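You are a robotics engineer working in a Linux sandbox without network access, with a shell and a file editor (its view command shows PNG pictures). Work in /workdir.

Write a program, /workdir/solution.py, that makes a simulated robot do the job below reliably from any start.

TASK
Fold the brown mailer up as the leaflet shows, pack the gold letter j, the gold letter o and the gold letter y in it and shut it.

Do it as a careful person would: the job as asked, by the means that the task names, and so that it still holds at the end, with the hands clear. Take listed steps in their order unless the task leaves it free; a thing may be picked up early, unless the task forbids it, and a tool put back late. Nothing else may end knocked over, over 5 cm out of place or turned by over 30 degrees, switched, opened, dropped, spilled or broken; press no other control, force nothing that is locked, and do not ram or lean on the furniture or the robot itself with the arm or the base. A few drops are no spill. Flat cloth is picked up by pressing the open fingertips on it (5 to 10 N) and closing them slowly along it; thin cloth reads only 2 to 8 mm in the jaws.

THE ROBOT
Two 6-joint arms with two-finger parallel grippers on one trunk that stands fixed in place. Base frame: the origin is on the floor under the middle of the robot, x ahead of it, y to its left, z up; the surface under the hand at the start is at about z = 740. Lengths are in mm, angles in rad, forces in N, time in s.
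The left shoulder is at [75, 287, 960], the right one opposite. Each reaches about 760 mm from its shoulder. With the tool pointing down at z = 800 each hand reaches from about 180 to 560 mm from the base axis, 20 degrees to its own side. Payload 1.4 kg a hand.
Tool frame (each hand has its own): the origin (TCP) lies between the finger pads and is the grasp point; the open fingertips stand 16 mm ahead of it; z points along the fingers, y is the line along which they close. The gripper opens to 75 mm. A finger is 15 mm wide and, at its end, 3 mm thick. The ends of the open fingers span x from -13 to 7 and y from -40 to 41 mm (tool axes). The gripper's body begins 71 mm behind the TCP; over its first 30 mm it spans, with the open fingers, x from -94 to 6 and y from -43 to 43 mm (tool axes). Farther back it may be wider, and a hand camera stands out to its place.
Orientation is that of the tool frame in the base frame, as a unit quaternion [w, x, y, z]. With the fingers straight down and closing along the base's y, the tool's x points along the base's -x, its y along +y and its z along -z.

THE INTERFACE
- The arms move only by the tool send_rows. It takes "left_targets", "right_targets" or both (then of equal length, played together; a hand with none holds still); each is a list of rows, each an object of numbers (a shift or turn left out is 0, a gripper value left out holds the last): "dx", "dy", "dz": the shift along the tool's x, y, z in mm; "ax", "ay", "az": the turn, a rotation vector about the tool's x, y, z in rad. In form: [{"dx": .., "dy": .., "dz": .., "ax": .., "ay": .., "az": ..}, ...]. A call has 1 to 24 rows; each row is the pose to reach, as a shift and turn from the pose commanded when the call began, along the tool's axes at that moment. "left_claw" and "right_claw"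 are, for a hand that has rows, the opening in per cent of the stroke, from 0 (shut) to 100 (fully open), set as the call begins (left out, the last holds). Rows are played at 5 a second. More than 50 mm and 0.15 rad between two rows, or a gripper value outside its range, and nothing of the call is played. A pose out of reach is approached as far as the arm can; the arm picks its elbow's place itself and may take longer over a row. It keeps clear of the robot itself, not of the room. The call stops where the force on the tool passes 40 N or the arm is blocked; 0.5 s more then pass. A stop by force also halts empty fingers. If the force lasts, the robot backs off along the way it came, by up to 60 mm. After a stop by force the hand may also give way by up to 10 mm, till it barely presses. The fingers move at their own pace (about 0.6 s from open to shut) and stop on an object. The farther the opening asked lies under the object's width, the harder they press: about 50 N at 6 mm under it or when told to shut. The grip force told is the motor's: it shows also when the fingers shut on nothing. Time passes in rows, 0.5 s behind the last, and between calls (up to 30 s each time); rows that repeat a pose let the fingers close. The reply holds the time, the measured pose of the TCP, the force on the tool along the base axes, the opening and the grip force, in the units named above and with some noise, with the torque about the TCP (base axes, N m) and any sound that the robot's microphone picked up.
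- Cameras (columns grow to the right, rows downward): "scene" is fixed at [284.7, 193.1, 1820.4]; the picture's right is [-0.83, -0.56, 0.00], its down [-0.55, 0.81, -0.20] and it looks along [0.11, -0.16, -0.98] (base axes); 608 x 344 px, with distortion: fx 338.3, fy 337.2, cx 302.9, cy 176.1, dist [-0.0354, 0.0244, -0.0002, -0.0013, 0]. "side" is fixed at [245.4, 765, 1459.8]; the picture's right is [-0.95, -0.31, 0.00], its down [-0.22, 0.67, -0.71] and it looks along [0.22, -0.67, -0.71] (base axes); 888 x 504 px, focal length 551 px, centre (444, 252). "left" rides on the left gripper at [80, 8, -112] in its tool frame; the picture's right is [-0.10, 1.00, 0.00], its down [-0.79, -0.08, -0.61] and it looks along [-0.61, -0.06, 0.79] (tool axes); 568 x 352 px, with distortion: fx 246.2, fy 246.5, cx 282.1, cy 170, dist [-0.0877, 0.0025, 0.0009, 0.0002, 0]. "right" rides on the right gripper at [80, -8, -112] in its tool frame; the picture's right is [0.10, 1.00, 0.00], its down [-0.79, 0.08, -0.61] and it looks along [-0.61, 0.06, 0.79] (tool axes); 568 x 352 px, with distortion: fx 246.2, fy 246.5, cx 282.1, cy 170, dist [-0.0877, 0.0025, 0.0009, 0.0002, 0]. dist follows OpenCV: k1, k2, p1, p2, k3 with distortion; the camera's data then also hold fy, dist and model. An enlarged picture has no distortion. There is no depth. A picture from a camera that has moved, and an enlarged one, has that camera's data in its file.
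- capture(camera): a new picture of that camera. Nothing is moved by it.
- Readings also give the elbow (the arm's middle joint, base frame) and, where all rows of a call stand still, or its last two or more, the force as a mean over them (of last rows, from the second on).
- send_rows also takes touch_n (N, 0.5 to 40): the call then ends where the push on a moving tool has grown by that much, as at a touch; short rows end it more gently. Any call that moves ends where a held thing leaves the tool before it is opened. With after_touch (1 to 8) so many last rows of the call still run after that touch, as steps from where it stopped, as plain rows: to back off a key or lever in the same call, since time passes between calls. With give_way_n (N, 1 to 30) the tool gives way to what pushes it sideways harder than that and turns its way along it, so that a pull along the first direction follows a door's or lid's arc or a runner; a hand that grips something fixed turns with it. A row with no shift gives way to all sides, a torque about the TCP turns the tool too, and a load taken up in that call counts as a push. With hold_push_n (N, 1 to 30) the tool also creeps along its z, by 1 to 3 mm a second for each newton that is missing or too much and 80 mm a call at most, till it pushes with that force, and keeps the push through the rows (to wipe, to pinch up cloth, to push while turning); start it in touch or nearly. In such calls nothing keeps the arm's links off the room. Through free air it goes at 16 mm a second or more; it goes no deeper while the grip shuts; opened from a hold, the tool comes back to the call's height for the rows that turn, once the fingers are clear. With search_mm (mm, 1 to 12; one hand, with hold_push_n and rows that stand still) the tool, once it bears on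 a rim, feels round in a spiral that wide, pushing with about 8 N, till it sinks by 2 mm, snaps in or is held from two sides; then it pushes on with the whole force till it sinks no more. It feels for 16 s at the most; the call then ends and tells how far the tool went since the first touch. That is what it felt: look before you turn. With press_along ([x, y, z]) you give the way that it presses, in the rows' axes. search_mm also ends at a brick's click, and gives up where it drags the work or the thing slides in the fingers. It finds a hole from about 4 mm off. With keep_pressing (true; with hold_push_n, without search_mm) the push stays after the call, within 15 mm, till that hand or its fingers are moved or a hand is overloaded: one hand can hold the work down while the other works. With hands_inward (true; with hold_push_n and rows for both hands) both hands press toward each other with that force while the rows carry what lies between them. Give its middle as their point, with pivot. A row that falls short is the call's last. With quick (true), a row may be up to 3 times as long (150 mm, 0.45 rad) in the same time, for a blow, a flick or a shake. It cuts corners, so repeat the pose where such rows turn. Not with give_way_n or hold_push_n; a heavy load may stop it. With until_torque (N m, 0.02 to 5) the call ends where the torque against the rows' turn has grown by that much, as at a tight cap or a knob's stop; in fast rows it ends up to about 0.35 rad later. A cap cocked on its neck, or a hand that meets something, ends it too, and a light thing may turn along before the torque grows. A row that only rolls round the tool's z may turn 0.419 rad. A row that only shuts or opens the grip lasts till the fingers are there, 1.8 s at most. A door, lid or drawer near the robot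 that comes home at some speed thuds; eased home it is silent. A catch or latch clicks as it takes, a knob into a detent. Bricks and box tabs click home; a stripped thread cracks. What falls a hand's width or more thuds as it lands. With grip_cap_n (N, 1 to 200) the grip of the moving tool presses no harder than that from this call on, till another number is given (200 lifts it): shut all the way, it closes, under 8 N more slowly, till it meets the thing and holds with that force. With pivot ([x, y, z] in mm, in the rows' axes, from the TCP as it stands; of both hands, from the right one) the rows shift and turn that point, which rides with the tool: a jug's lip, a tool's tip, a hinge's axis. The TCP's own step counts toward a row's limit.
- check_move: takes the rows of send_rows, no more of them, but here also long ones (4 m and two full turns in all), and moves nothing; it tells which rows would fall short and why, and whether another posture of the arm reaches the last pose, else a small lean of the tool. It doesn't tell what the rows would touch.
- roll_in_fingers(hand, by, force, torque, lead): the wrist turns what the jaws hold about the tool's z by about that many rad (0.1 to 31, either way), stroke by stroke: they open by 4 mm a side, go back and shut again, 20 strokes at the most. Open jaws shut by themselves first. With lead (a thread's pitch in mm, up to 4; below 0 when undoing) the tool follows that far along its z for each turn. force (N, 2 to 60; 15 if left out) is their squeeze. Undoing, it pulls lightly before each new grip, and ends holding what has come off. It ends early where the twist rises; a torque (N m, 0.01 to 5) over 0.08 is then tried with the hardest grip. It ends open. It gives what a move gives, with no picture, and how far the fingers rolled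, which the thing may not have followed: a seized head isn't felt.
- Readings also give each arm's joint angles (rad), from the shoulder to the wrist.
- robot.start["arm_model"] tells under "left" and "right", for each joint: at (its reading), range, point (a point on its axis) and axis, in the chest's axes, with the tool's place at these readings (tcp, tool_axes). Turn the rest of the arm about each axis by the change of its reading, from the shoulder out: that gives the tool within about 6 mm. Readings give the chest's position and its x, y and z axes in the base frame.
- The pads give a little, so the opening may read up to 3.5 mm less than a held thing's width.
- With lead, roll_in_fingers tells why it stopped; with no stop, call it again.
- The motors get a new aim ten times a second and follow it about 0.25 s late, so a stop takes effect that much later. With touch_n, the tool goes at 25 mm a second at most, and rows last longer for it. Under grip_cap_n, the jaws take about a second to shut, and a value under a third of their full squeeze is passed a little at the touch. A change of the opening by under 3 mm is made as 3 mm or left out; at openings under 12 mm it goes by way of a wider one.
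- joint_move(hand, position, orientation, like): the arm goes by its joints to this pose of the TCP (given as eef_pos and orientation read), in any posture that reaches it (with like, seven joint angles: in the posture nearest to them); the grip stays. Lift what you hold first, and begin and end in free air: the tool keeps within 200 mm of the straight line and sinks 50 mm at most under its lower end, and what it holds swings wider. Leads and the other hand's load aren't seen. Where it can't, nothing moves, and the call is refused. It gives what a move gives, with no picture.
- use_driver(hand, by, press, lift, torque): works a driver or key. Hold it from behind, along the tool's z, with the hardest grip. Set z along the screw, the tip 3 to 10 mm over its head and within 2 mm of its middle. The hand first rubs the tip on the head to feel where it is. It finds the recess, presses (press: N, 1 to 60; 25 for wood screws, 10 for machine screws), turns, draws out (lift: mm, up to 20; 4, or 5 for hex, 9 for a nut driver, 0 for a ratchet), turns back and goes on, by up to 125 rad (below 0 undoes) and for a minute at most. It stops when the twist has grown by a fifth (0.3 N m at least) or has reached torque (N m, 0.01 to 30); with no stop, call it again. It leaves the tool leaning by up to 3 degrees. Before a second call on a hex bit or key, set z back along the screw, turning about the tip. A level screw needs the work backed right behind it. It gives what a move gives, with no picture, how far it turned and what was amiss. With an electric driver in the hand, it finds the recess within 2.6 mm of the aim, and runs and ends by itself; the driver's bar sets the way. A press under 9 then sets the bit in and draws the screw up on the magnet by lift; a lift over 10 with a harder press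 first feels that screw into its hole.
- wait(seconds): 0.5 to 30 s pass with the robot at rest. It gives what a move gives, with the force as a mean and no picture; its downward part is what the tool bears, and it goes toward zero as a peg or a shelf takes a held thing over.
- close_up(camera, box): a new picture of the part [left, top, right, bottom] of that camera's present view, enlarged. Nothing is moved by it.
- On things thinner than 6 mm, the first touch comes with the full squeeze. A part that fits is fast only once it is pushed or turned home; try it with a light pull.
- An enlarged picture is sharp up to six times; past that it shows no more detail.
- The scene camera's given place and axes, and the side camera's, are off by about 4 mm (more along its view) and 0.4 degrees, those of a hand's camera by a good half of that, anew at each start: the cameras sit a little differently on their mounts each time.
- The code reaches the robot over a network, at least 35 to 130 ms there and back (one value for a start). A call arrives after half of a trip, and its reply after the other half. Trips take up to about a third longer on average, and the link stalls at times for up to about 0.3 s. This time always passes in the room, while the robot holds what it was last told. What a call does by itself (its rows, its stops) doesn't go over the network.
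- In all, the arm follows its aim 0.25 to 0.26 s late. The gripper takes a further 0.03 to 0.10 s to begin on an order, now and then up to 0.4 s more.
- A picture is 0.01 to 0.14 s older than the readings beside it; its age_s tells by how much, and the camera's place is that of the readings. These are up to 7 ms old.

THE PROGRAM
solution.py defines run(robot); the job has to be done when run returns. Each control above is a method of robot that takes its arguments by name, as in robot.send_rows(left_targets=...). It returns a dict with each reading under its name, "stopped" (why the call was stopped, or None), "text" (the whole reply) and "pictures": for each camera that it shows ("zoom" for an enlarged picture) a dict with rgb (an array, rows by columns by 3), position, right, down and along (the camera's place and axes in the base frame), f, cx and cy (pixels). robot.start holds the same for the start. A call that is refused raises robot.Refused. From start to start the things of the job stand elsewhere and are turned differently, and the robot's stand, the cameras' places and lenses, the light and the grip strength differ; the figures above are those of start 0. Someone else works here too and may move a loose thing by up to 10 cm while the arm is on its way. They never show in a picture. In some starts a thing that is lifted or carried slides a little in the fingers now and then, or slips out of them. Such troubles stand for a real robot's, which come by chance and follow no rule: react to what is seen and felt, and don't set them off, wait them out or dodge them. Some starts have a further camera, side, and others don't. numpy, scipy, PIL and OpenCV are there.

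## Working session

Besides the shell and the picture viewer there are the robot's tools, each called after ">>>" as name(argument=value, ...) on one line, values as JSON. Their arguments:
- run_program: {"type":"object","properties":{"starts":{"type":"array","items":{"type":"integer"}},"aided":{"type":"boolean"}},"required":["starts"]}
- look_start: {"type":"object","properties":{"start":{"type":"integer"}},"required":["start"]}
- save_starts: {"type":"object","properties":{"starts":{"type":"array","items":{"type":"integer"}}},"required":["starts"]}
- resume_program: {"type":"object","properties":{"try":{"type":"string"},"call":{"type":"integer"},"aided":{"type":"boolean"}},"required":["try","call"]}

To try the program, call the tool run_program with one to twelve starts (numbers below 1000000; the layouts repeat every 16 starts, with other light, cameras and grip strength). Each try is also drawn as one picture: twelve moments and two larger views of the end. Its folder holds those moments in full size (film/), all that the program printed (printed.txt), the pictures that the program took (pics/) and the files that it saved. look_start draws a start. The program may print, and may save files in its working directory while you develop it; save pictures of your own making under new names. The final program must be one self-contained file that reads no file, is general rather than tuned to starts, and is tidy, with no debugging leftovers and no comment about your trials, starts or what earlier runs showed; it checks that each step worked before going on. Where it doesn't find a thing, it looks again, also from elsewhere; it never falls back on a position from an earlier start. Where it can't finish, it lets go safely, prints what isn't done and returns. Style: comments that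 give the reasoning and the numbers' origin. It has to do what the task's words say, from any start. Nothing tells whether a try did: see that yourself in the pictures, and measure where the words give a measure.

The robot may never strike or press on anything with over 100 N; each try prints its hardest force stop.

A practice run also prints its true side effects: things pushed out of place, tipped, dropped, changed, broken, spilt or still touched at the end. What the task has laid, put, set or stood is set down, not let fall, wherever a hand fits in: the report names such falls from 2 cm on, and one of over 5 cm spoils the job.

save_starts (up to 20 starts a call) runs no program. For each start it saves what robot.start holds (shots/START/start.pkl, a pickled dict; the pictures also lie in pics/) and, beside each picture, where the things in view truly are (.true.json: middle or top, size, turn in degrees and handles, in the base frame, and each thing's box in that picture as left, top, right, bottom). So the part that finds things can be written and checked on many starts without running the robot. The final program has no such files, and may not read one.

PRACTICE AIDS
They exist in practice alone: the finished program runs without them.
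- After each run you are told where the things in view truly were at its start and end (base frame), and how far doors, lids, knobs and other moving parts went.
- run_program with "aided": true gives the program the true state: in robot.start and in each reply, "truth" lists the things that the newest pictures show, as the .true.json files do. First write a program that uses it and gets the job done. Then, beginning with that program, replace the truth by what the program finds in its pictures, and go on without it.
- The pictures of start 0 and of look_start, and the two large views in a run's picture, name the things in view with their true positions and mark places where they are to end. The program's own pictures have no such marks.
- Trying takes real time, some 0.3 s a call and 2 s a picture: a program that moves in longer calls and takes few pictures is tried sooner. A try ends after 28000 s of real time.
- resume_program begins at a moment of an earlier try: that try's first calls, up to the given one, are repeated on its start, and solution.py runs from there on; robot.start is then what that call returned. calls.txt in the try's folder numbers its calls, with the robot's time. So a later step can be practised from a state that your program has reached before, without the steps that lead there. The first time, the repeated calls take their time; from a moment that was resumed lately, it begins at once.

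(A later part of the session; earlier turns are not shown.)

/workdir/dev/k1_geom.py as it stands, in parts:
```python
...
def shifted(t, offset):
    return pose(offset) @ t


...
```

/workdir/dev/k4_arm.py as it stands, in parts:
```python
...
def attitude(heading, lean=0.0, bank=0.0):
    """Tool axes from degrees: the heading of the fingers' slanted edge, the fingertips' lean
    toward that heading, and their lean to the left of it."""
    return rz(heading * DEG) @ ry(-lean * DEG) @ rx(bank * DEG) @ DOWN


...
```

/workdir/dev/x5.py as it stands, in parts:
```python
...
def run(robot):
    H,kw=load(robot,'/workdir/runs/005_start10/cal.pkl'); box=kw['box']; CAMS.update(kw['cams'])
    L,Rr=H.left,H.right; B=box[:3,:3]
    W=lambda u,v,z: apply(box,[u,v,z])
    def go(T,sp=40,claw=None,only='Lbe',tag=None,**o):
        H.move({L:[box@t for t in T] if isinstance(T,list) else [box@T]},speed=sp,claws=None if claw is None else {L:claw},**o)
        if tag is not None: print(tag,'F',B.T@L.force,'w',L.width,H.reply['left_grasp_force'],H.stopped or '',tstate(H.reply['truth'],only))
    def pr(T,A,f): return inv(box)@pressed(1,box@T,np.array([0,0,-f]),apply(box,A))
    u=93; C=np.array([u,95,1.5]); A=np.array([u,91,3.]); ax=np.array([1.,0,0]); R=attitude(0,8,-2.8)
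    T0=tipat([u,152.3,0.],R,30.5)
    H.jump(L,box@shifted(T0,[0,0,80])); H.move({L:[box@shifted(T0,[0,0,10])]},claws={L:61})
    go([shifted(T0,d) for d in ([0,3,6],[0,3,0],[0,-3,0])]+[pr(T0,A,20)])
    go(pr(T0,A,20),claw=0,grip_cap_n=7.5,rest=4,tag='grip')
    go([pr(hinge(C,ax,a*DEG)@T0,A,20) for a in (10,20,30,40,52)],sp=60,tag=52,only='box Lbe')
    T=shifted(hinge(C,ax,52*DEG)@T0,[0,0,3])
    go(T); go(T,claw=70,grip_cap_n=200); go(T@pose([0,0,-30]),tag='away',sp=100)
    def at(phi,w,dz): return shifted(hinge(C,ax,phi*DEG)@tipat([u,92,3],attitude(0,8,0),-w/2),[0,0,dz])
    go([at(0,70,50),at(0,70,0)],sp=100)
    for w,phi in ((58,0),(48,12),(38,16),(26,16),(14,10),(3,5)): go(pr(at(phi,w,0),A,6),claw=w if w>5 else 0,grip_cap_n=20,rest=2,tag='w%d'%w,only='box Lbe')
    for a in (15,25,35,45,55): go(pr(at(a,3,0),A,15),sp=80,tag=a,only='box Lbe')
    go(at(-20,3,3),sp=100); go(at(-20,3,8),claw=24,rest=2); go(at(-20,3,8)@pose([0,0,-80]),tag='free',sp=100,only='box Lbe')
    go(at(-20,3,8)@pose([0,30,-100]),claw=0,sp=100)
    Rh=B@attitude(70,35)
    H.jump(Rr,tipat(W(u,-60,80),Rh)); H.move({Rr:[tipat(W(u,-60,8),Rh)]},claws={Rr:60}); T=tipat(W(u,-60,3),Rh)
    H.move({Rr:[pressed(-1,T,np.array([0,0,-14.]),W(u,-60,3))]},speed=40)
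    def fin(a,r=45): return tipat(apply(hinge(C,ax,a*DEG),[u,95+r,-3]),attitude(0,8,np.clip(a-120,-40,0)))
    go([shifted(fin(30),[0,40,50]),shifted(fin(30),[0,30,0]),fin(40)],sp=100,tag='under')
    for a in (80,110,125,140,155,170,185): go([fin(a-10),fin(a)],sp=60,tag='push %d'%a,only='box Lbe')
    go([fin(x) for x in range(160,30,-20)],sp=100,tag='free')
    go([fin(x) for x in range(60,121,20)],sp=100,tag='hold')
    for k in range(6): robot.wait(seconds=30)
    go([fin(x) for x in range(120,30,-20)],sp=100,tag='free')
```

View /workdir/start0/pics/000_scene.png

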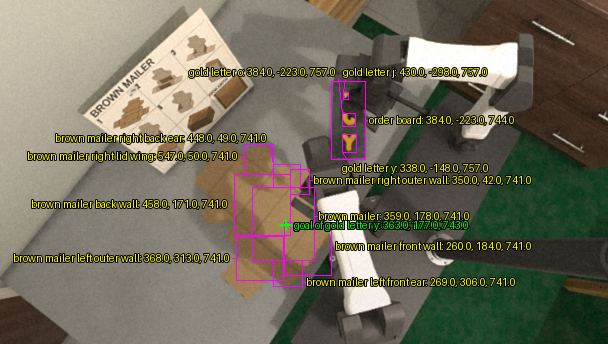

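```bash
cd /workdir; ls pics runs/015_start10 runs/015_start10/pics runs/002_start0/pics; cat dev/k3_vision.py; cat dev/x4.py; cat shots/0/pics/000_scene.true.json | head -c 5000
```

```text
pics:
all_scene.png
all_side.png
m.png

runs/002_start0/pics:
000_left.json
000_left.png
000_right.json
000_right.png
000_scene.json
000_scene.png
000_side.json
000_side.png
001_zoom.json
001_zoom.png
002_zoom.json
002_zoom.png
003_zoom.json
003_zoom.png
004_zoom.json
004_zoom.png
005_zoom.json
005_zoom.png
006_zoom.json
006_zoom.png
009_scene.json
009_scene.png
010_zoom.json
010_zoom.png
011_zoom.json
011_zoom.png

runs/015_start10:
calls.txt
film
film.png
log.pkl
pics
printed.txt
solution.py

runs/015_start10/pics:
172_zoom.json
172_zoom.png
from k2_model import *  # DEV

# --------------------------------------------------------------------------
# Pictures.
# --------------------------------------------------------------------------


def camera_pose(picture):
    left, _, right = np.linalg.svd(np.array([picture["right"], picture["down"], picture["along"]], float).T)
    return pose(picture["position"], left @ right)


def pixels(picture, points):
    """Pixels of points that are given in the camera's own frame."""
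    depth = np.maximum(points[..., 2], 1e-3)
    x, y = points[..., 0] / depth, points[..., 1] / depth
    if picture.get("dist") is not None:
        k1, k2, p1, p2, k3 = picture["dist"]
        r2 = np.minimum(x * x + y * y, 2.8)        # the lens model folds back far outside the picture
        k = 1 + k1 * r2 + k2 * r2 ** 2 + k3 * r2 ** 3
        x, y = x * k + 2 * p1 * x * y + p2 * (r2 + 2 * x * x), y * k + p1 * (r2 + 2 * y * y) + 2 * p2 * x * y
    return np.stack([picture["cx"] + picture["f"] * x, picture["cy"] + picture.get("fy", picture["f"]) * y], -1)


def find_outline(picture, view, points, normals, reach):
    """Seek the step from brown card to grey table across the outline, within reach pixels."""
    rgb = picture["rgb"].astype(np.float32)
    height, width = rgb.shape[:2]
    seen = apply(view, points)
    at = pixels(picture, seen)
    along = pixels(picture, apply(view, points + np.cross(normals, [0, 0, 0.5]))) - at
    along /= np.linalg.norm(along, axis=1, keepdims=True) + 1e-9
    across = np.stack([along[:, 1], -along[:, 0]], 1)
    across *= np.sign((across * (pixels(picture, apply(view, points + normals * 0.5)) - at)).sum(1))[:, None]
    steps = np.arange(-reach - 4, reach + 4.01, 0.5)
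    lines = at[:, None] + across[:, None] * steps[None, :, None]

    def profile(image):
        return np.mean([map_coordinates(image, np.moveaxis(lines + k * along[:, None], -1, 0)[::-1], order=1,
                                        mode="nearest") for k in (-1, 0, 1)], 0)

    brown, grey = profile(rgb[..., 0] - rgb[..., 2]), profile(rgb.mean(2))
    hue = brown / (grey + 8)                       # unlike brightness, this does not jump at shadows
    drop = (hue[:, 2:-14] + hue[:, 4:-12] - hue[:, 12:-4] - hue[:, 14:-2]) / 2
    best = np.argmax(drop - 0.0005 * np.abs(steps[8:-8]), 1)
    rows, window = np.arange(len(points))[:, None], best[:, None] + np.arange(17)
    good = (seen[:, 2] > 30) & (at > 5).all(1) & (at < [width - 6, height - 6]).all(1)
    good &= drop[rows[:, 0], best] > 0.2
    good &= grey[rows, window][:, -1] > 0.55 * grey[rows, window][:, 0]     # else it is a dark finger's edge
    weight = np.maximum(-np.diff(brown[rows, window]), 0) ** 2
    offset = steps[best] + 0.5 * (weight * (np.arange(16) + 0.5)).sum(1) / (weight.sum(1) + 1e-9)
    return good, at + across * offset[:, None], across


def fit_flat_blank(picture, view, reaches):
    """Refine view (the blank's pose in the camera's frame).  Also gives its information matrix and support."""
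    points, normals = outline_samples()
    for reach in reaches:
        good, found, across = find_outline(picture, view, points, normals, reach)

        def misfit(x):
            off = ((pixels(picture, apply(twist(x) @ view, points[good])) - found[good]) * across[good]).sum(1)
            return np.r_[off, x[:3] * 0.02, x[3:] * 3]

        fit = least_squares(misfit, np.zeros(6), loss="cauchy", f_scale=max(reach / 8, 0.4),
                            x_scale=[1, 1, 1, 0.004, 0.004, 0.004])
        view = twist(fit.x) @ view
    return view, fit.jac.T @ fit.jac / 0.5 ** 2, int((np.abs(fit.fun[:-6]) < 0.7).sum())
from xlib import *  # DEV
def run(robot):
    H,kw=load(robot,'/workdir/runs/005_start10/cal.pkl'); box=kw['box']; CAMS.update(kw['cams'])
    L,Rr=H.left,H.right; B=box[:3,:3]
    W=lambda u,v,z: apply(box,[u,v,z])
    def go(T,sp=40,claw=None,only='Lbe',tag=None,**o):
        H.move({L:[box@t for t in T] if isinstance(T,list) else [box@T]},speed=sp,claws=None if claw is None else {L:claw},**o)
        if tag is not None: print(tag,'F',B.T@L.force,H.stopped or '',tstate(H.reply['truth'],only),'t%.0f'%H.reply['time_s'])
    def pr(T,A,f): return inv(box)@pressed(1,box@T,np.array([0,0,-f]),apply(box,A))
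    u=93; C=np.array([u,95,1.5]); A=np.array([u,76,3.]); ax=np.array([1.,0,0]); R=attitude(0,12,-2.3)
    T0=tipat([u,152.3,0.],R,37.5)
    H.jump(L,box@shifted(T0,[0,0,80])); H.move({L:[box@shifted(T0,[0,0,10])]},claws={L:75})
    go([shifted(T0,d) for d in ([0,3,6],[0,3,0],[0,-3,0])]+[pr(T0,A,18)],tag='press')
    go(pr(T0,A,18),claw=0,grip_cap_n=7.5,rest=4)
    go([pr(hinge(A,ax,a*DEG)@T0,A,18) for a in (10,20,30,40)],sp=60,tag=50,only='box Lbe')
    T=hinge(A,ax,40*DEG)@T0
    go(shifted(T,[0,0,3])); go(shifted(T,[0,0,3]),claw=75,grip_cap_n=200,tag='open'); go(T@pose([0,0,-30]),tag='away'); go(shifted(T0,[0,60,110]),sp=150,claw=0,tag='up')
    Rh=B@attitude(60,35)
    H.jump(Rr,tipat(W(u,0,80),Rh)); H.move({Rr:[tipat(W(u,0,8),Rh)]}); T=tipat(W(u,0,3),Rh)
    H.move({Rr:[pressed(-1,T,np.array([0,0,-14.]),W(u,0,3))]},speed=40); print('hold',Rr.force,apply(inv(box)@Rr.tool,[0,0,16]))
    def fin(a,r=48,back=4):
        Rl=attitude(0,12,np.clip(a-65,-45,25))
        return tipat(apply(hinge(C,ax,a*DEG),[u,95+r,-back]),Rl)
    go([shifted(fin(0,75),[0,0,z]) for z in (80,10)],sp=100); go(fin(10),tag='under')
    last=10
    for a,hold in ((45,0),(60,0),(75,0),(90,0),(90,0),(90,10),(100,0),(100,30),(110,0),(120,0)):
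        go([fin(x) for x in np.linspace(last,a,5)],sp=100,tag='push %d'%a)
        if hold: robot.wait(seconds=hold)
        last=max(a-72,10)
        go([fin(x) for x in np.linspace(a,last,5)],sp=100,tag='   free')
    for k in range(2): H.take(robot.wait(seconds=30)); print(tstate(H.reply['truth'],'box Lbe'))
{"time_s": 0.0, "things": [{"name": "brown mailer", "centre": [359.0, 178.0, 741.0], "size": [196.0, 123.0, 3.0], "yaw": -94.0, "tilt": 0, "foot_top_z": [740.0, 743.0], "box": [252, 187, 314, 260]}, {"name": "gold letter j", "centre": [430.0, -298.0, 757.0], "size": [44.0, 57.0, 16.0], "yaw": -148.0, "tilt": 0, "foot_top_z": [749.0, 765.0], "box": [343, 92, 348, 99]}, {"name": "brown mailer inside", "top": [363.0, 177.0, 743.0], "size": [152.0, 96.0], "yaw": -94.0}, {"name": "gold letter o", "centre": [384.0, -223.0, 757.0], "size": [45.0, 57.0, 16.0], "yaw": -148.0, "tilt": 0, "foot_top_z": [749.0, 765.0], "box": [342, 113, 355, 126]}, {"name": "gold letter y", "centre": [338.0, -148.0, 757.0], "size": [45.0, 57.0, 16.0], "yaw": -148.0, "tilt": 0, "foot_top_z": [749.0, 765.0], "box": [342, 134, 356, 152]}, {"name": "brown mailer right front ear", "centre": [253.0, 62.0, 741.0], "handles": [[256.0, 40.0, 741.0]], "moves": "turns", "axis": [-1.0, 0.06, 0.0], "pivot": [253.0, 89.0, 741.0], "now": -0.0, "shut_open": [90.0, 0.0]}, {"name": "brown mailer front wall", "centre": [260.0, 184.0, 741.0], "moves": "turns", "axis": [0.06, 1.0, 0.0], "pivot": [297.0, 182.0, 741.0], "now": 0.0, "shut_open": [90.0, 0.0], "box": [284, 222, 331, 275]}, {"name": "brown mailer right outer wall", "centre": [350.0, 42.0, 741.0], "moves": "turns", "axis": [-1.0, 0.06, 0.0], "pivot": [352.0, 80.0, 741.0], "now": 0.0, "shut_open": [90.0, 0.0], "box": [290, 169, 309, 194]}, {"name": "order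 board", "centre": [384.0, -223.0, 744.0], "size": [110.0, 270.0, 9.0], "yaw": -148.0, "tilt": 0, "foot_top_z": [740.0, 749.0], "box": [331, 81, 365, 159]}, {"name": "brown mailer right wall top", "centre": [347.0, 1.0, 741.0], "moves": "turns", "axis": [-1.0, 0.06, 0.0], "pivot": [348.0, 5.0, 741.0], "now": 0.0, "shut_open": [90.0, 0.0]}, {"name": "brown mailer right inner wall", "centre": [345.0, -39.0, 741.0], "handles": [[343.0, -68.0, 741.0]], "moves": "turns", "axis": [-1.0, 0.06, 0.0], "pivot": [347.0, -2.0, 741.0], "now": 0.0, "shut_open": [90.0, 0.0]}, {"name": "brown mailer right back ear", "centre": [448.0, 49.0, 741.0], "handles": [[443.0, 27.0, 741.0]], "moves": "turns", "axis": [-1.0, 0.06, 0.0], "pivot": [452.0, 77.0, 741.0], "now": 0.0, "shut_open": [90.0, 0.0], "box": [273, 164, 300, 187]}, {"name": "brown mailer back wall", "centre": [458.0, 171.0, 741.0], "moves": "turns", "axis": [-0.06, -1.0, 0.0], "pivot": [420.0, 174.0, 741.0], "now": -0.0, "shut_open": [90.0, 0.0], "box": [234, 174, 290, 235]}, {"name": "brown mailer left front ear", "centre": [269.0, 306.0, 741.0], "handles": [[275.0, 328.0, 741.0]], "moves": "turns", "axis": [1.0, -0.06, 0.0], "pivot": [265.0, 279.0, 741.0], "now": -0.0, "shut_open": [90.0, 0.0], "box": [273, 260, 302, 286]}, {"name": "brown mailer left outer wall", "centre": [368.0, 313.0, 741.0], "moves": "turns", "axis": [1.0, -0.06, 0.0], "pivot": [365.0, 276.0, 741.0], "now": 0.0, "shut_open": [90.0, 0.0], "box": [236, 236, 283, 280]}, {"name": "brown mailer right lid wing", "centre": [547.0, 50.0, 741.0], "handles": [[557.0, 20.0, 741.0]], "moves": "turns", "axis": [-1.0, 0.06, 0.0], "pivot": [548.0, 78.0, 741.0], "now": 0.0, "shut_open": [90.0, 0.0], "box": [244, 144, 273, 174]}]}
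```

```bash
cd /workdir; python3 mont.py pics/m.png 2 800 runs/002_start0/pics/00[1-6]_zoom.png; cat mont.py
```

```text
import sys
from PIL import Image, ImageDraw
def mont(files,out,cols=2,w=None):
    ims=[Image.open(f).convert('RGB') for f in files]
    if w: ims=[m.resize((w,int(m.height*w/m.width)),Image.LANCZOS) for m in ims]
    W=max(m.width for m in ims);H=max(m.height for m in ims)
    rows=(len(ims)+cols-1)//cols
    M=Image.new('RGB',(W*cols,H*rows))
    for i,m in enumerate(ims):
        ImageDraw.Draw(m).text((3,3),files[i].split('/')[-1],fill=(255,255,0))
        M.paste(m,((i%cols)*W,(i//cols)*H))
    M.save(out)
if __name__=='__main__':
    mont(sys.argv[4:],sys.argv[1],int(sys.argv[2]),int(sys.argv[3]) or None)
```

View /workdir/pics/m.png

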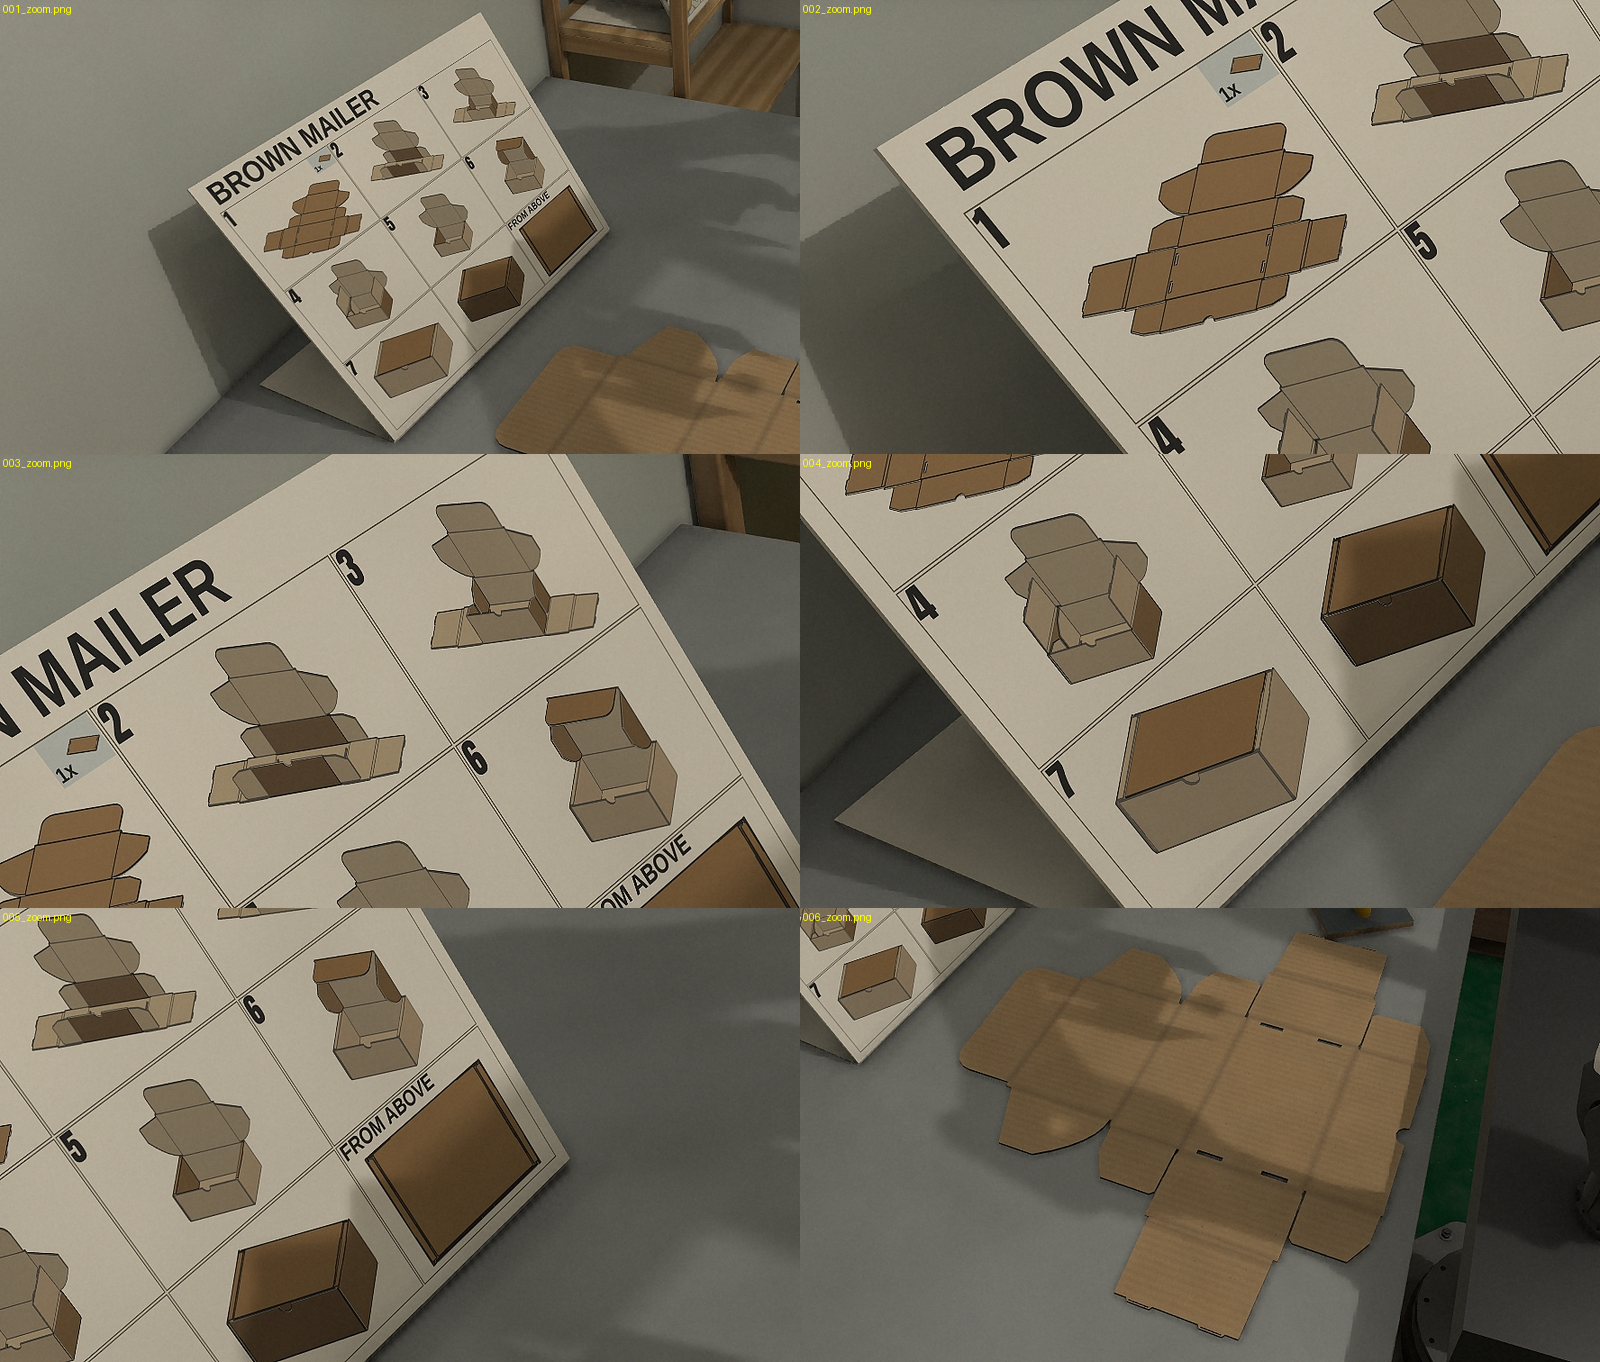

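```bash
cd /workdir/dev; sed -i 's/R=attitude(0,8,-2.8)/R=attitude(0,22,-2.8)/; s/tipat(\[u,92,3\],attitude(0,8,0),-w\/2)/tipat([u,92,3],attitude(0,22,0),-w\/2)/' x5.py; python3 build.py k1_geom.py k2_model.py k3_vision.py k4_arm.py xlib.py x5.py; python3 dry.py 10 ../runs/005_start10/cal.pkl
```

```text
dry ok
```

>>> resume_program(try="runs/005_start10", call=38, aided=true)

```text
start 10: the program ran to its end; ended at 288 s after 44 calls; force stops 0; side effects: joy box is still touched; joy box back is still touched; picture: runs/017_start10/film.png
truly, at the start (base frame, mm): brown mailer middle [358.0, 60.0, 741.0], turned -82.0 degrees; gold letter j middle [638.0, -323.0, 757.0], turned -109.0 degrees; brown mailer inside top [362.0, 60.0, 743.0], turned -82.0 degrees; gold letter o middle [554.0, -295.0, 757.0], turned -109.0 degrees; gold letter y middle [471.0, -267.0, 757.0], turned -109.0 degrees; brown mailer front wall middle [260.0, 46.0, 741.0], turned to 0.0 degrees (shut 90.0, open 0.0); brown mailer right front ear middle [278.0, -75.0, 741.0], turned to 0.0 degrees (shut 90.0, open 0.0); brown mailer right outer wall middle [376.0, -75.0, 741.0], turned to 0.0 degrees (shut 90.0, open 0.0); brown mailer left front ear middle [245.0, 168.0, 741.0], turned to -0.0 degrees (shut 90.0, open 0.0); brown mailer right wall top middle [382.0, -116.0, 741.0], turned to 0.0 degrees (shut 90.0, open 0.0); brown mailer left outer wall middle [340.0, 194.0, 741.0], turned to 0.0 degrees (shut 90.0, open 0.0); brown mailer back wall middle [456.0, 73.0, 741.0], turned to -0.0 degrees (shut 90.0, open 0.0); brown mailer right back ear middle [471.0, -49.0, 741.0], turned to 0.0 degrees (shut 90.0, open 0.0); brown mailer right inner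 wall middle [387.0, -156.0, 741.0], turned to 0.0 degrees (shut 90.0, open 0.0); brown mailer left wall top middle [335.0, 235.0, 741.0], turned to 0.0 degrees (shut 90.0, open 0.0); brown mailer left back ear middle [439.0, 194.0, 741.0], turned to 0.0 degrees (shut 90.0, open 0.0)
truly, at the end (base frame, mm): brown mailer middle [371.0, 23.0, 741.0], turned -84.0 degrees; gold letter j middle [642.0, -331.0, 757.0], turned -103.0 degrees; brown mailer inside top [374.0, 23.0, 743.0], turned -84.0 degrees; gold letter o middle [557.0, -310.0, 757.0], turned -104.0 degrees; gold letter y middle [472.0, -288.0, 757.0], turned -104.0 degrees; brown mailer back wall middle [469.0, 32.0, 741.0], turned to -0.0 degrees (shut 90.0, open 0.0); brown mailer left back ear middle [456.0, 150.0, 756.0], turned to 31.7 degrees (shut 90.0, open 0.0); brown mailer left wall top middle [353.0, 199.0, 742.0], turned to -0.1 degrees (shut 90.0, open 0.0); brown mailer left inner wall middle [349.0, 239.0, 742.0], turned to -0.0 degrees (shut 90.0, open 0.0); brown mailer left outer wall middle [357.0, 158.0, 742.0], turned to 0.0 degrees (shut 90.0, open 0.0); brown mailer right back ear middle [480.0, -90.0, 742.0], turned to 0.1 degrees (shut 90.0, open 0.0); brown mailer lid middle [566.0, 42.0, 741.0], turned to 0.0 degrees (shut 90.0, open 0.0); brown mailer right outer wall middle [384.0, -113.0, 742.0], turned to 0.0 degrees (shut 90.0, open 0.0); brown mailer left lid wing middle [555.0, 157.0, 742.0], turned to 0.3 degrees (shut 90.0, open 0.0); brown mailer right lid wing middle [577.0, -73.0, 742.0], turned to 0.1 degrees (shut 90.0, open 0.0); brown mailer right wall top middle [388.0, -153.0, 742.0], turned to -0.0 degrees (shut 90.0, open 0.0)
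truly, parts that move: brown mailer front wall turns from 90 (shut) to 0 (open) degrees: 0 at the start, 0 to 0 on the way, -0 at the end; brown mailer right front ear turns from 90 (shut) to 0 (open) degrees: 0 at the start, 0 to 0 on the way, 0 at the end; brown mailer right outer wall turns from 90 (shut) to 0 (open) degrees: 0 at the start, 0 to 0 on the way, 0 at the end; brown mailer left front ear turns from 90 (shut) to 0 (open) degrees: -0 at the start, -0 to 0.2 on the way, 0.2 at the end; brown mailer right wall top turns from 90 (shut) to 0 (open) degrees: 0 at the start, 0 to 0 on the way, -0 at the end; brown mailer left outer wall turns from 90 (shut) to 0 (open) degrees: 0 at the start, 0 to 0.7 on the way, 0 at the end; brown mailer back wall turns from 90 (shut) to 0 (open) degrees: -0 at the start, -0 to 0.1 on the way, -0 at the end; brown mailer right back ear turns from 90 (shut) to 0 (open) degrees: 0 at the start, 0 to 0.1 on the way, 0.1 at the end
grip F [-1.2 -0.  21.6] w 59.6 10.1  Lbe=-0
52 F [-3.5  1.2 20.4] w 52.9 10.0  box[358, 58, 742] y8 t0 Lbe=52
away F [-1.2  0.9  0.3] w 69.9 0.0  Lbe=15
w58 F [-0.9  1.   7.9] w 57.7 0.1  box[358, 59, 742] y7 t0 Lbe=15
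w48 F [-1.1  1.8  9.1] w 49.2 8.9  box[357, 59, 742] y7 t0 Lbe=30
w38 F [ 0.   2.2 13.7] w 44.0 16.3  box[357, 59, 742] y7 t0 Lbe=38
w26 F [-2.2  2.7 13.4] w 42.5 16.9  box[357, 59, 742] y7 t0 Lbe=40
w14 F [-0.3  2.6 12.7] w 42.2 16.2  box[357, 59, 742] y7 t0 Lbe=36
w3 F [-0.3  4.6 13.9] w 41.8 15.4  box[358, 59, 742] y7 t0 Lbe=32
15 F [-2.2  6.6 23.9] w 41.8 18.3  box[358, 59, 742] y7 t0 Lbe=41
25 F [-2.9  4.6 21.4] w 41.8 17.9  box[358, 59, 742] y7 t0 Lbe=50
35 F [-2.8  3.7 21.3] w 41.8 17.3  box[358, 59, 742] y7 t0 Lbe=60
45 F [-3.5  1.8 21.4] w 37.0 12.1  box[358, 59, 742] y7 t0 Lbe=74
55 F [-2.1  0.9 21.9] w 31.8 12.9  box[358, 59, 742] y7 t0 Lbe=88
free F [ 2.3 -1.1 -0.9] w 24.1 0.0  box[370, 23, 742] y6 t0 Lbe=31
under F [ 1.   0.3 -0.8] w 0.0 0.1  Lbe=32
push 80 F [ 1.1  0.  -0.6] w 0.0 0.1  box[370, 22, 741] y6 t0 Lbe=32
push 110 F [-2.5  1.9  1.9] w 0.0 0.1  box[370, 22, 741] y6 t0 Lbe=32
push 125 F [-3.7  1.9  1.2] w 0.0 0.0  box[370, 22, 741] y6 t0 Lbe=32
push 140 F [0.  0.3 1.2] w 0.0 0.1  box[370, 22, 741] y6 t0 Lbe=32
push 155 F [-1.2  0.6  0.9] w 0.0 0.0  box[370, 22, 741] y6 t0 Lbe=32
push 170 F [-1.9  1.   0.4] w 0.0 0.1  box[370, 22, 741] y6 t0 Lbe=32
push 185 F [0.2 1.2 2.6] w 0.0 0.1  box[370, 22, 742] y6 t0 Lbe=32
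free F [-0.3 -1.3  1.1] w 0.0 0.0  Lbe=32
hold F [-3.3  2.3 -0.6] w 0.0 0.0  Lbe=32
free F [ 1.  -0.8  0.8] w 0.0 0.1  Lbe=32
```

```bash
cd /workdir/dev; python3 - <<'E'
s=open('x5.py').read()
a=s.index("    def at(phi"); b=s.index("    Rh=B@attitude(70,35)")
s=s[:a]+"    go(shifted(T0,[0,50,110]),claw=0,sp=120)\n"+s[b:]
s=s.replace("go([shifted(fin(30),[0,40,50]),shifted(fin(30),[0,30,0]),fin(40)],sp=100,tag='under')","go([shifted(fin(5,75),[0,0,50]),fin(4,75),fin(8,50),fin(30),fin(50),fin(70)],sp=80,tag='under')")
open('x5.py','w').write(s)
E
python3 build.py k1_geom.py k2_model.py k3_vision.py k4_arm.py xlib.py x5.py; python3 dry.py 10 ../runs/005_start10/cal.pkl
```

```text
dry ok
```

>>> resume_program(try="runs/005_start10", call=38, aided=true)

```text
start 10: the program ran to its end; ended at 266 s after 29 calls; force stops 0; side effects: joy box back is still touched; picture: runs/018_start10/film.png
truly, at the start (base frame, mm): brown mailer middle [358.0, 60.0, 741.0], turned -82.0 degrees; gold letter j middle [638.0, -323.0, 757.0], turned -109.0 degrees; brown mailer inside top [362.0, 60.0, 743.0], turned -82.0 degrees; gold letter o middle [554.0, -295.0, 757.0], turned -109.0 degrees; gold letter y middle [471.0, -267.0, 757.0], turned -109.0 degrees; brown mailer front wall middle [260.0, 46.0, 741.0], turned to 0.0 degrees (shut 90.0, open 0.0); brown mailer right front ear middle [278.0, -75.0, 741.0], turned to 0.0 degrees (shut 90.0, open 0.0); brown mailer right outer wall middle [376.0, -75.0, 741.0], turned to 0.0 degrees (shut 90.0, open 0.0); brown mailer left front ear middle [245.0, 168.0, 741.0], turned to -0.0 degrees (shut 90.0, open 0.0); brown mailer right wall top middle [382.0, -116.0, 741.0], turned to 0.0 degrees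 (shut 90.0, open 0.0); brown mailer left outer wall middle [340.0, 194.0, 741.0], turned to 0.0 degrees (shut 90.0, open 0.0); brown mailer back wall middle [456.0, 73.0, 741.0], turned to -0.0 degrees (shut 90.0, open 0.0); brown mailer right back ear middle [471.0, -49.0, 741.0], turned to 0.0 degrees (shut 90.0, open 0.0); brown mailer right inner wall middle [387.0, -156.0, 741.0], turned to 0.0 degrees (shut 90.0, open 0.0); brown mailer left wall top middle [335.0, 235.0, 741.0], turned to 0.0 degrees (shut 90.0, open 0.0); brown mailer left back ear middle [439.0, 194.0, 741.0], turned to 0.0 degrees (shut 90.0, open 0.0)
truly, at the end (base frame, mm): brown mailer middle [358.0, 58.0, 742.0], turned -83.0 degrees; gold letter j middle [638.0, -323.0, 757.0], turned -109.0 degrees; brown mailer inside top [362.0, 58.0, 743.0], turned -83.0 degrees; gold letter o middle [554.0, -295.0, 757.0], turned -109.0 degrees; gold letter y middle [471.0, -267.0, 757.0], turned -109.0 degrees; brown mailer left back ear middle [443.0, 165.0, 769.0], turned to 89.2 degrees (shut 90.0, open 0.0); brown mailer right back ear middle [470.0, -52.0, 742.0], turned to 0.1 degrees (shut 90.0, open 0.0); brown mailer back wall middle [456.0, 70.0, 741.0], turned to 0.0 degrees (shut 90.0, open 0.0); brown mailer left outer wall middle [341.0, 193.0, 742.0], turned to 0.0 degrees (shut 90.0, open 0.0); brown mailer left wall top middle [336.0, 233.0, 742.0], turned to -0.1 degrees (shut 90.0, open 0.0); brown mailer left lid wing middle [538.0, 197.0, 742.0], turned to 0.1 degrees (shut 90.0, open 0.0); brown mailer right lid wing middle [567.0, -32.0, 742.0], turned to 0.1 degrees (shut 90.0, open 0.0); brown mailer right outer wall middle [375.0, -77.0, 742.0], turned to 0.0 degrees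 (shut 90.0, open 0.0); brown mailer left inner wall middle [331.0, 273.0, 742.0], turned to -0.0 degrees (shut 90.0, open 0.0); brown mailer lid middle [553.0, 83.0, 741.0], turned to 0.0 degrees (shut 90.0, open 0.0); brown mailer right wall top middle [380.0, -118.0, 742.0], turned to -0.0 degrees (shut 90.0, open 0.0)
truly, parts that move: brown mailer front wall turns from 90 (shut) to 0 (open) degrees: 0 at the start, 0 to 0 on the way, -0 at the end; brown mailer right front ear turns from 90 (shut) to 0 (open) degrees: 0 at the start, 0 to 0 on the way, 0 at the end; brown mailer right outer wall turns from 90 (shut) to 0 (open) degrees: 0 at the start, 0 to 0 on the way, 0 at the end; brown mailer left front ear turns from 90 (shut) to 0 (open) degrees: -0 at the start, -0 to -0 on the way, 0 at the end; brown mailer right wall top turns from 90 (shut) to 0 (open) degrees: 0 at the start, 0 to 0 on the way, -0 at the end; brown mailer left outer wall turns from 90 (shut) to 0 (open) degrees: 0 at the start, 0 to 0.7 on the way, 0 at the end; brown mailer back wall turns from 90 (shut) to 0 (open) degrees: -0 at the start, -0 to 0.1 on the way, 0 at the end; brown mailer right back ear turns from 90 (shut) to 0 (open) degrees: 0 at the start, 0 to 0.1 on the way, 0.1 at the end
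grip F [-1.2 -0.  21.6] w 59.6 10.1  Lbe=-0
52 F [-3.5  1.2 20.4] w 52.9 10.0  box[358, 58, 742] y8 t0 Lbe=52
away F [-2.5  2.8  0.6] w 70.3 0.0  Lbe=11
under F [-2.3  2.6  0.9] w 0.0 45.8  Lbe=55
push 80 F [ 0.7  2.4 -0.2] w 0.0 46.2  box[358, 58, 742] y7 t0 Lbe=64
push 110 F [ 1.4  1.  -1.6] w 0.0 46.2  box[358, 58, 742] y7 t0 Lbe=93
push 125 F [-0.2  1.7 -0.7] w 0.0 46.1  box[358, 58, 742] y7 t0 Lbe=110
push 140 F [-1.7  2.6  1.7] w 0.0 45.8  box[358, 58, 742] y7 t0 Lbe=126
push 155 F [-1.1  1.   0.9] w 0.0 46.2  box[358, 58, 742] y7 t0 Lbe=144
push 170 F [-0.1  0.3  1.5] w 0.0 46.3  box[358, 58, 742] y7 t0 Lbe=163
push 185 F [-0.5  2.3  3.3] w 0.0 46.0  box[358, 58, 742] y7 t0 Lbe=172
free F [-0.4 -0.4  0.5] w 0.0 45.8  Lbe=89
hold F [-3.7  2.1  0.6] w 0.0 45.6  Lbe=112
free F [-1.7  0.   1.2] w 0.0 46.0  Lbe=89
```

```bash
cd /workdir
cat runs/015_start10/printed.txt | cut -c1-170; sed -n '/^def run/,$p' runs/015_start10/solution.py
```

```text
grip e [ 1.2 -1.9 22.5] -1 F [-7.3  4.3 26.9] T -0.74 w 72.5 7.9  box[359, 59, 742] y8 t0 F=0
52 e [ 1.5 -2.4 27.1] 0 F [ 1.2  1.1 11.6] T -0.49 w 68.1 10.0  box[359, 59, 741] y8 t0 F=54
back e [-2.8 -2.7  5.4] 1 F [ 0.2  0.1 -0.2] T -0.03 w 55.5 1.7  box[362, 60, 742] y8 t0 F=23
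open e [ 0.4 -0.6  0.6] 0 F [ 1.1 -1.5 -0.4] T 0.02 w 75.1 0.1  box[363, 60, 742] y8 t0 F=20
press e [ 0.6 -1.2 12. ] -0 F [-2.1  2.6 11.5] T -0.41 w 74.7 0.0  box[363, 60, 742] y8 t0 F=20
grip e [ 2.  -1.2 11.9] -1 F [-2.7  2.1 10.9] T -0.40 w 69.2 15.5  box[362, 60, 742] y8 t0 F=20
25 e [ 2.8 -1.6 16.9] -0 F [-0.6  0.1  9.8] T -0.42 w 66.6 11.4  box[362, 60, 741] y8 t0 F=46
50 e [ 0.1 -3.  27.7] 2 F [-0.   1.8 10.2] T -0.41 w 57.7 6.3  box[358, 61, 741] y10 t0 F=76
back e [-11.4  -4.7  15.3] 4 F [-0.1 -2.5  7.3] T -0.18 w 48.8 9.2  box[356, 61, 741] y11 t0 F=51
open e [ 0.2 -0.9  0.1] 1 F [ 1.1 -1.2  0.1] T 0.01 w 74.7 0.0  box[358, 62, 742] y10 t0 F=27
w50 e [ 4.2 -5.   7.4] -1 F [-2.   1.8  5.8] T -0.13 w 49.2 2.3  box[367, 59, 741] y10 t0 F=45
w35 e [ 5.3 -5.7  7.9] -1 F [-1.6 -0.5  5.2] T -0.15 w 34.8 1.7  box[367, 57, 741] y9 t0 F=59
w20 e [ 6.  -5.7  5.6] -1 F [-1.6  1.1  3.5] T -0.23 w 20.4 2.1  box[366, 57, 741] y9 t0 F=72
w8 e [ 5.4 -5.5  5.9] -1 F [-0.9  0.7  3.4] T -0.23 w 8.5 1.4  box[365, 57, 741] y9 t0 F=82
shut e [ 5.1 -5.2  6. ] -1 F [-1.3  0.9  3.8] T -0.15 w 2.2 25.7  box[364, 56, 741] y9 t0 F=88
15 e [ 5.7 -4.1  4.6] -2 F [-3.5  2.7  3.2] T -0.37 w 2.6 25.9  box[365, 56, 742] y8 t0 F=101
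30 e [ 6.4 -3.6  8.9] -2 F [-1.6  0.7  5.1] T -0.67 w 2.6 26.8  box[365, 56, 744] y8 t2 F=113
40 e [ 7.6 -3.9 17.5] -2 F [-2.8  1.3  9.1] T -1.13 w 3.0 27.5  box[365, 57, 748] y8 t6 F=119
50 e [10.4 -4.4 31.2] -2 F [-1.2  0.9 12.8] T -1.71 w 3.0 28.9  box[367, 57, 755] y8 t12 F=122
20 e [ 5.2 -3.7  5.5] -1 F [ 0.5 -0.9  1.8] T -0.18 w 2.6 25.7  box[364, 57, 743] y8 t1 F=108
open e [-6.3 -2.9  7. ] 2 F [-0.2 -0.7  3.8] T -0.01 w 40.3 0.2  box[367, 58, 741] y8 t0 F=80
away e [-2.9 -1.4 -1.8] 1 F [-0.5 -0.8 -0.4] T -0.02 w 40.3 0.1  box[382, 70, 741] y4 t0 F=65
box[382, 70, 741] y4 t0 F=65
def run(robot):
    H,kw=load(robot,'/workdir/runs/005_start10/cal.pkl'); box=kw['box']; CAMS.update(kw['cams'])
    L,Rr=H.left,H.right
    rng=np.random.default_rng(0)
    for A,P,R in ((L,[330,400,740],attitude(0)),(L,[330,400,740],attitude(-60,10,-35)),(L,[480,400,740],attitude(0,40)),(L,[480,400,740],attitude(-70,0,40)),(Rr,[330,-330,740],attitude(20,10,20))):
        T=tipat(P,R)
        H.jump(A,shifted(T,[0,0,80])); H.move({A:[shifted(T,[0,0,5])]},claws={A:0})
        for z in (-5,-12,-18,-10,-16): H.move({A:[shifted(T,[0,0,z])]},speed=50,rest=2); log(H)
        for k in range(8):
            H.move({A:[shifted(T@twist(np.r_[0,0,0,rng.normal(size=3)*.05]),[*rng.normal(size=2)*6,-15])]},speed=50,rest=2); log(H)
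        H.move({A:[shifted(T,[0,0,100])]})
    H.jump(Rr,pose([200,-520,1000],DOWN))
    dump()
    def go(T,sp=40,claw=None,only='box F',tag='',**o):
        H.move({L:[box@T]},speed=sp,claws=None if claw is None else {L:claw},**o); log(H)
        e=untwist((inv(box)@L.tool)@inv(T)); t=inv(box)@L.tool
        print(tag,'e',apply(t,[0,0,16])-apply(T,[0,0,16]),'%.0f'%np.degrees(e[4]),'F',box[:3,:3].T@L.force,'T %.2f'%(box[:3,1]@H.reply['left_ft_torque']),'w',L.width,H.reply['left_grasp_force'],H.stopped or '',tstate(H.reply['truth'],only))
    C=np.array([-61.5,35,1.5]); ax=np.array([0,1.,0]); R=attitude(-90,15,2.3)
    T0=tipat([-136,35,0.],R,-37.5); P=22
    H.jump(L,box@shifted(T0,[0,0,80])); H.move({L:[box@shifted(T0,[0,0,10])]},claws={L:75})
    H.move({L:[box@shifted(T0,d) for d in ([-3,0,6],[-3,0,0],[3,0,0],[0,0,-P])]},speed=40)
    go(shifted(T0,[0,0,-P]),claw=0,grip_cap_n=7.5,rest=4,tag='grip')
    H.move({L:[box@shifted(hinge(C,ax,a*DEG)@T0,[0,0,-P]) for a in (15,30,45)]},speed=60)
    go(shifted(hinge(C,ax,52*DEG)@T0,[0,0,-P]),tag=52)
    go(shifted(hinge(C,ax,20*DEG)@T0,[0,0,3]),sp=80,tag='back')
    def at(phi,w,dz,du=3): return shifted(hinge(C,ax,phi*DEG)@tipat([-61.5+du,35,3],attitude(-90,15,0),w/2),[0,0,dz])
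    go(at(0,75,4),claw=75,grip_cap_n=200,tag='open',sp=80)
    go(at(0,72,-10),tag='press')
    go(at(0,69,-10),claw=0,grip_cap_n=12,rest=4,tag='grip')
    w=L.width
    go(at(25,w,-12),sp=80,tag=25); go(at(50,L.width,-15),sp=80,tag=50)
    go(at(20,L.width,3),sp=80,tag='back')
    go(at(0,75,4),claw=75,grip_cap_n=200,tag='open',sp=80)
    for w in (50,35,20,8): go(at(0,w,-3),claw=w,grip_cap_n=25,rest=2,tag='w%d'%w)
    go(at(0,3,-3),claw=0,rest=2,tag='shut')
    for a in (15,30,40,50): go(at(a,3,0),sp=80,tag=a)
    look(H,apply(box,C+[0,0,30]),130)
    go(at(20,3,0),sp=80,tag=20)
    go(at(20,3,5),claw=40,tag='open',rest=3)
    go(at(20,3,5)@pose([0,0,-90]),tag='away',sp=150)
    H.take(robot.wait(seconds=30)); print(tstate(H.reply['truth'],'box F'))
    dump()
```

```bash
cd /workdir
cat top16.py rect.py; python3 top16.py; ls -la pics
```

```text
from rect import *
ims=[]
for s in range(16):
    c=load(f'shots/{s}/pics/000_scene'); S=.42
    # x up, y left
    y,x=np.meshgrid(np.arange(650,-650,-1/S),np.arange(1000,50,-1/S))
    m=proj(c,np.stack([x,y,0*x+740],-1)).astype(np.float32)
    im=cv2.remap(c['rgb'],m[...,0],m[...,1],cv2.INTER_CUBIC)
    for g in range(100,1000,100):
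        r=int((1000-g)*S); cv2.line(im,(0,r),(8,r),(255,0,0)); cv2.putText(im,str(g//100),(9,r+3),0,.35,(255,0,0))
    for g in range(-600,601,100):
        r=int((650-g)*S); cv2.line(im,(r,0),(r,8),(255,0,0)); cv2.putText(im,str(g//100),(r-4,18),0,.35,(255,0,0))
    cv2.putText(im,str(s),(im.shape[1]-30,im.shape[0]-8),0,.6,(255,255,0),2)
    ims.append(im)
cv2.imwrite('pics/m.png',np.vstack([np.hstack(ims[i:i+4]) for i in range(0,16,4)])[:,:,::-1])
import json,cv2,numpy as np
def load(p):
    c=json.load(open(p+'.json')); c={k:(np.array(v) if isinstance(v,list) else v) for k,v in c.items()}
    c['rgb']=cv2.imread(p+'.png')[:,:,::-1].copy(); return c
def proj(c,P):
    d=np.asarray(P,float)-c['position']; z=d@c['along']; x=d@c['right']/z; y=d@c['down']/z
    if 'dist' in c:
        k1,k2,p1,p2,k3=c['dist']; r2=x*x+y*y; k=1+k1*r2+k2*r2*r2+k3*r2**3
        x,y=x*k+2*p1*x*y+p2*(r2+2*x*x), y*k+p1*(r2+2*y*y)+2*p2*x*y
    return np.stack([c['cx']+c['f']*x,c['cy']+c.get('fy',c['f'])*y],-1)
if __name__=='__main__':
    c=load('runs/002_start0/pics/006_zoom')
    a=np.radians(-3.6); S=3
    u,v=np.meshgrid(np.arange(-160,350,1/S),np.arange(270,-270,-1/S))
    P=np.stack([359+u*np.cos(a)-v*np.sin(a),178+u*np.sin(a)+v*np.cos(a),0*u+743],-1)
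    m=proj(c,P).astype(np.float32)
    im=cv2.remap(c['rgb'],m[...,0],m[...,1],cv2.INTER_CUBIC)
    im=np.clip(im*1.5,0,255).astype(np.uint8)
    for g in range(-150,350,50):
        cv2.line(im,((g+160)*S,0),((g+160)*S,15),(255,0,0)); cv2.putText(im,str(g),((g+160)*S,30),0,.5,(255,0,0))
    cv2.imwrite('pics/m.png',im[:,:,::-1])
total 10496
drwxr-xr-x 2 agent agent    4096 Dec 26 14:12 .
drwxr-xr-x 7 agent agent    4096 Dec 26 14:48 ..
-rw-r--r-- 1 agent agent 3250114 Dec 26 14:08 all_scene.png
-rw-r--r-- 1 agent agent 3281855 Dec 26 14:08 all_side.png
-rw-r--r-- 1 agent agent 4198605 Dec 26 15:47 m.png
```

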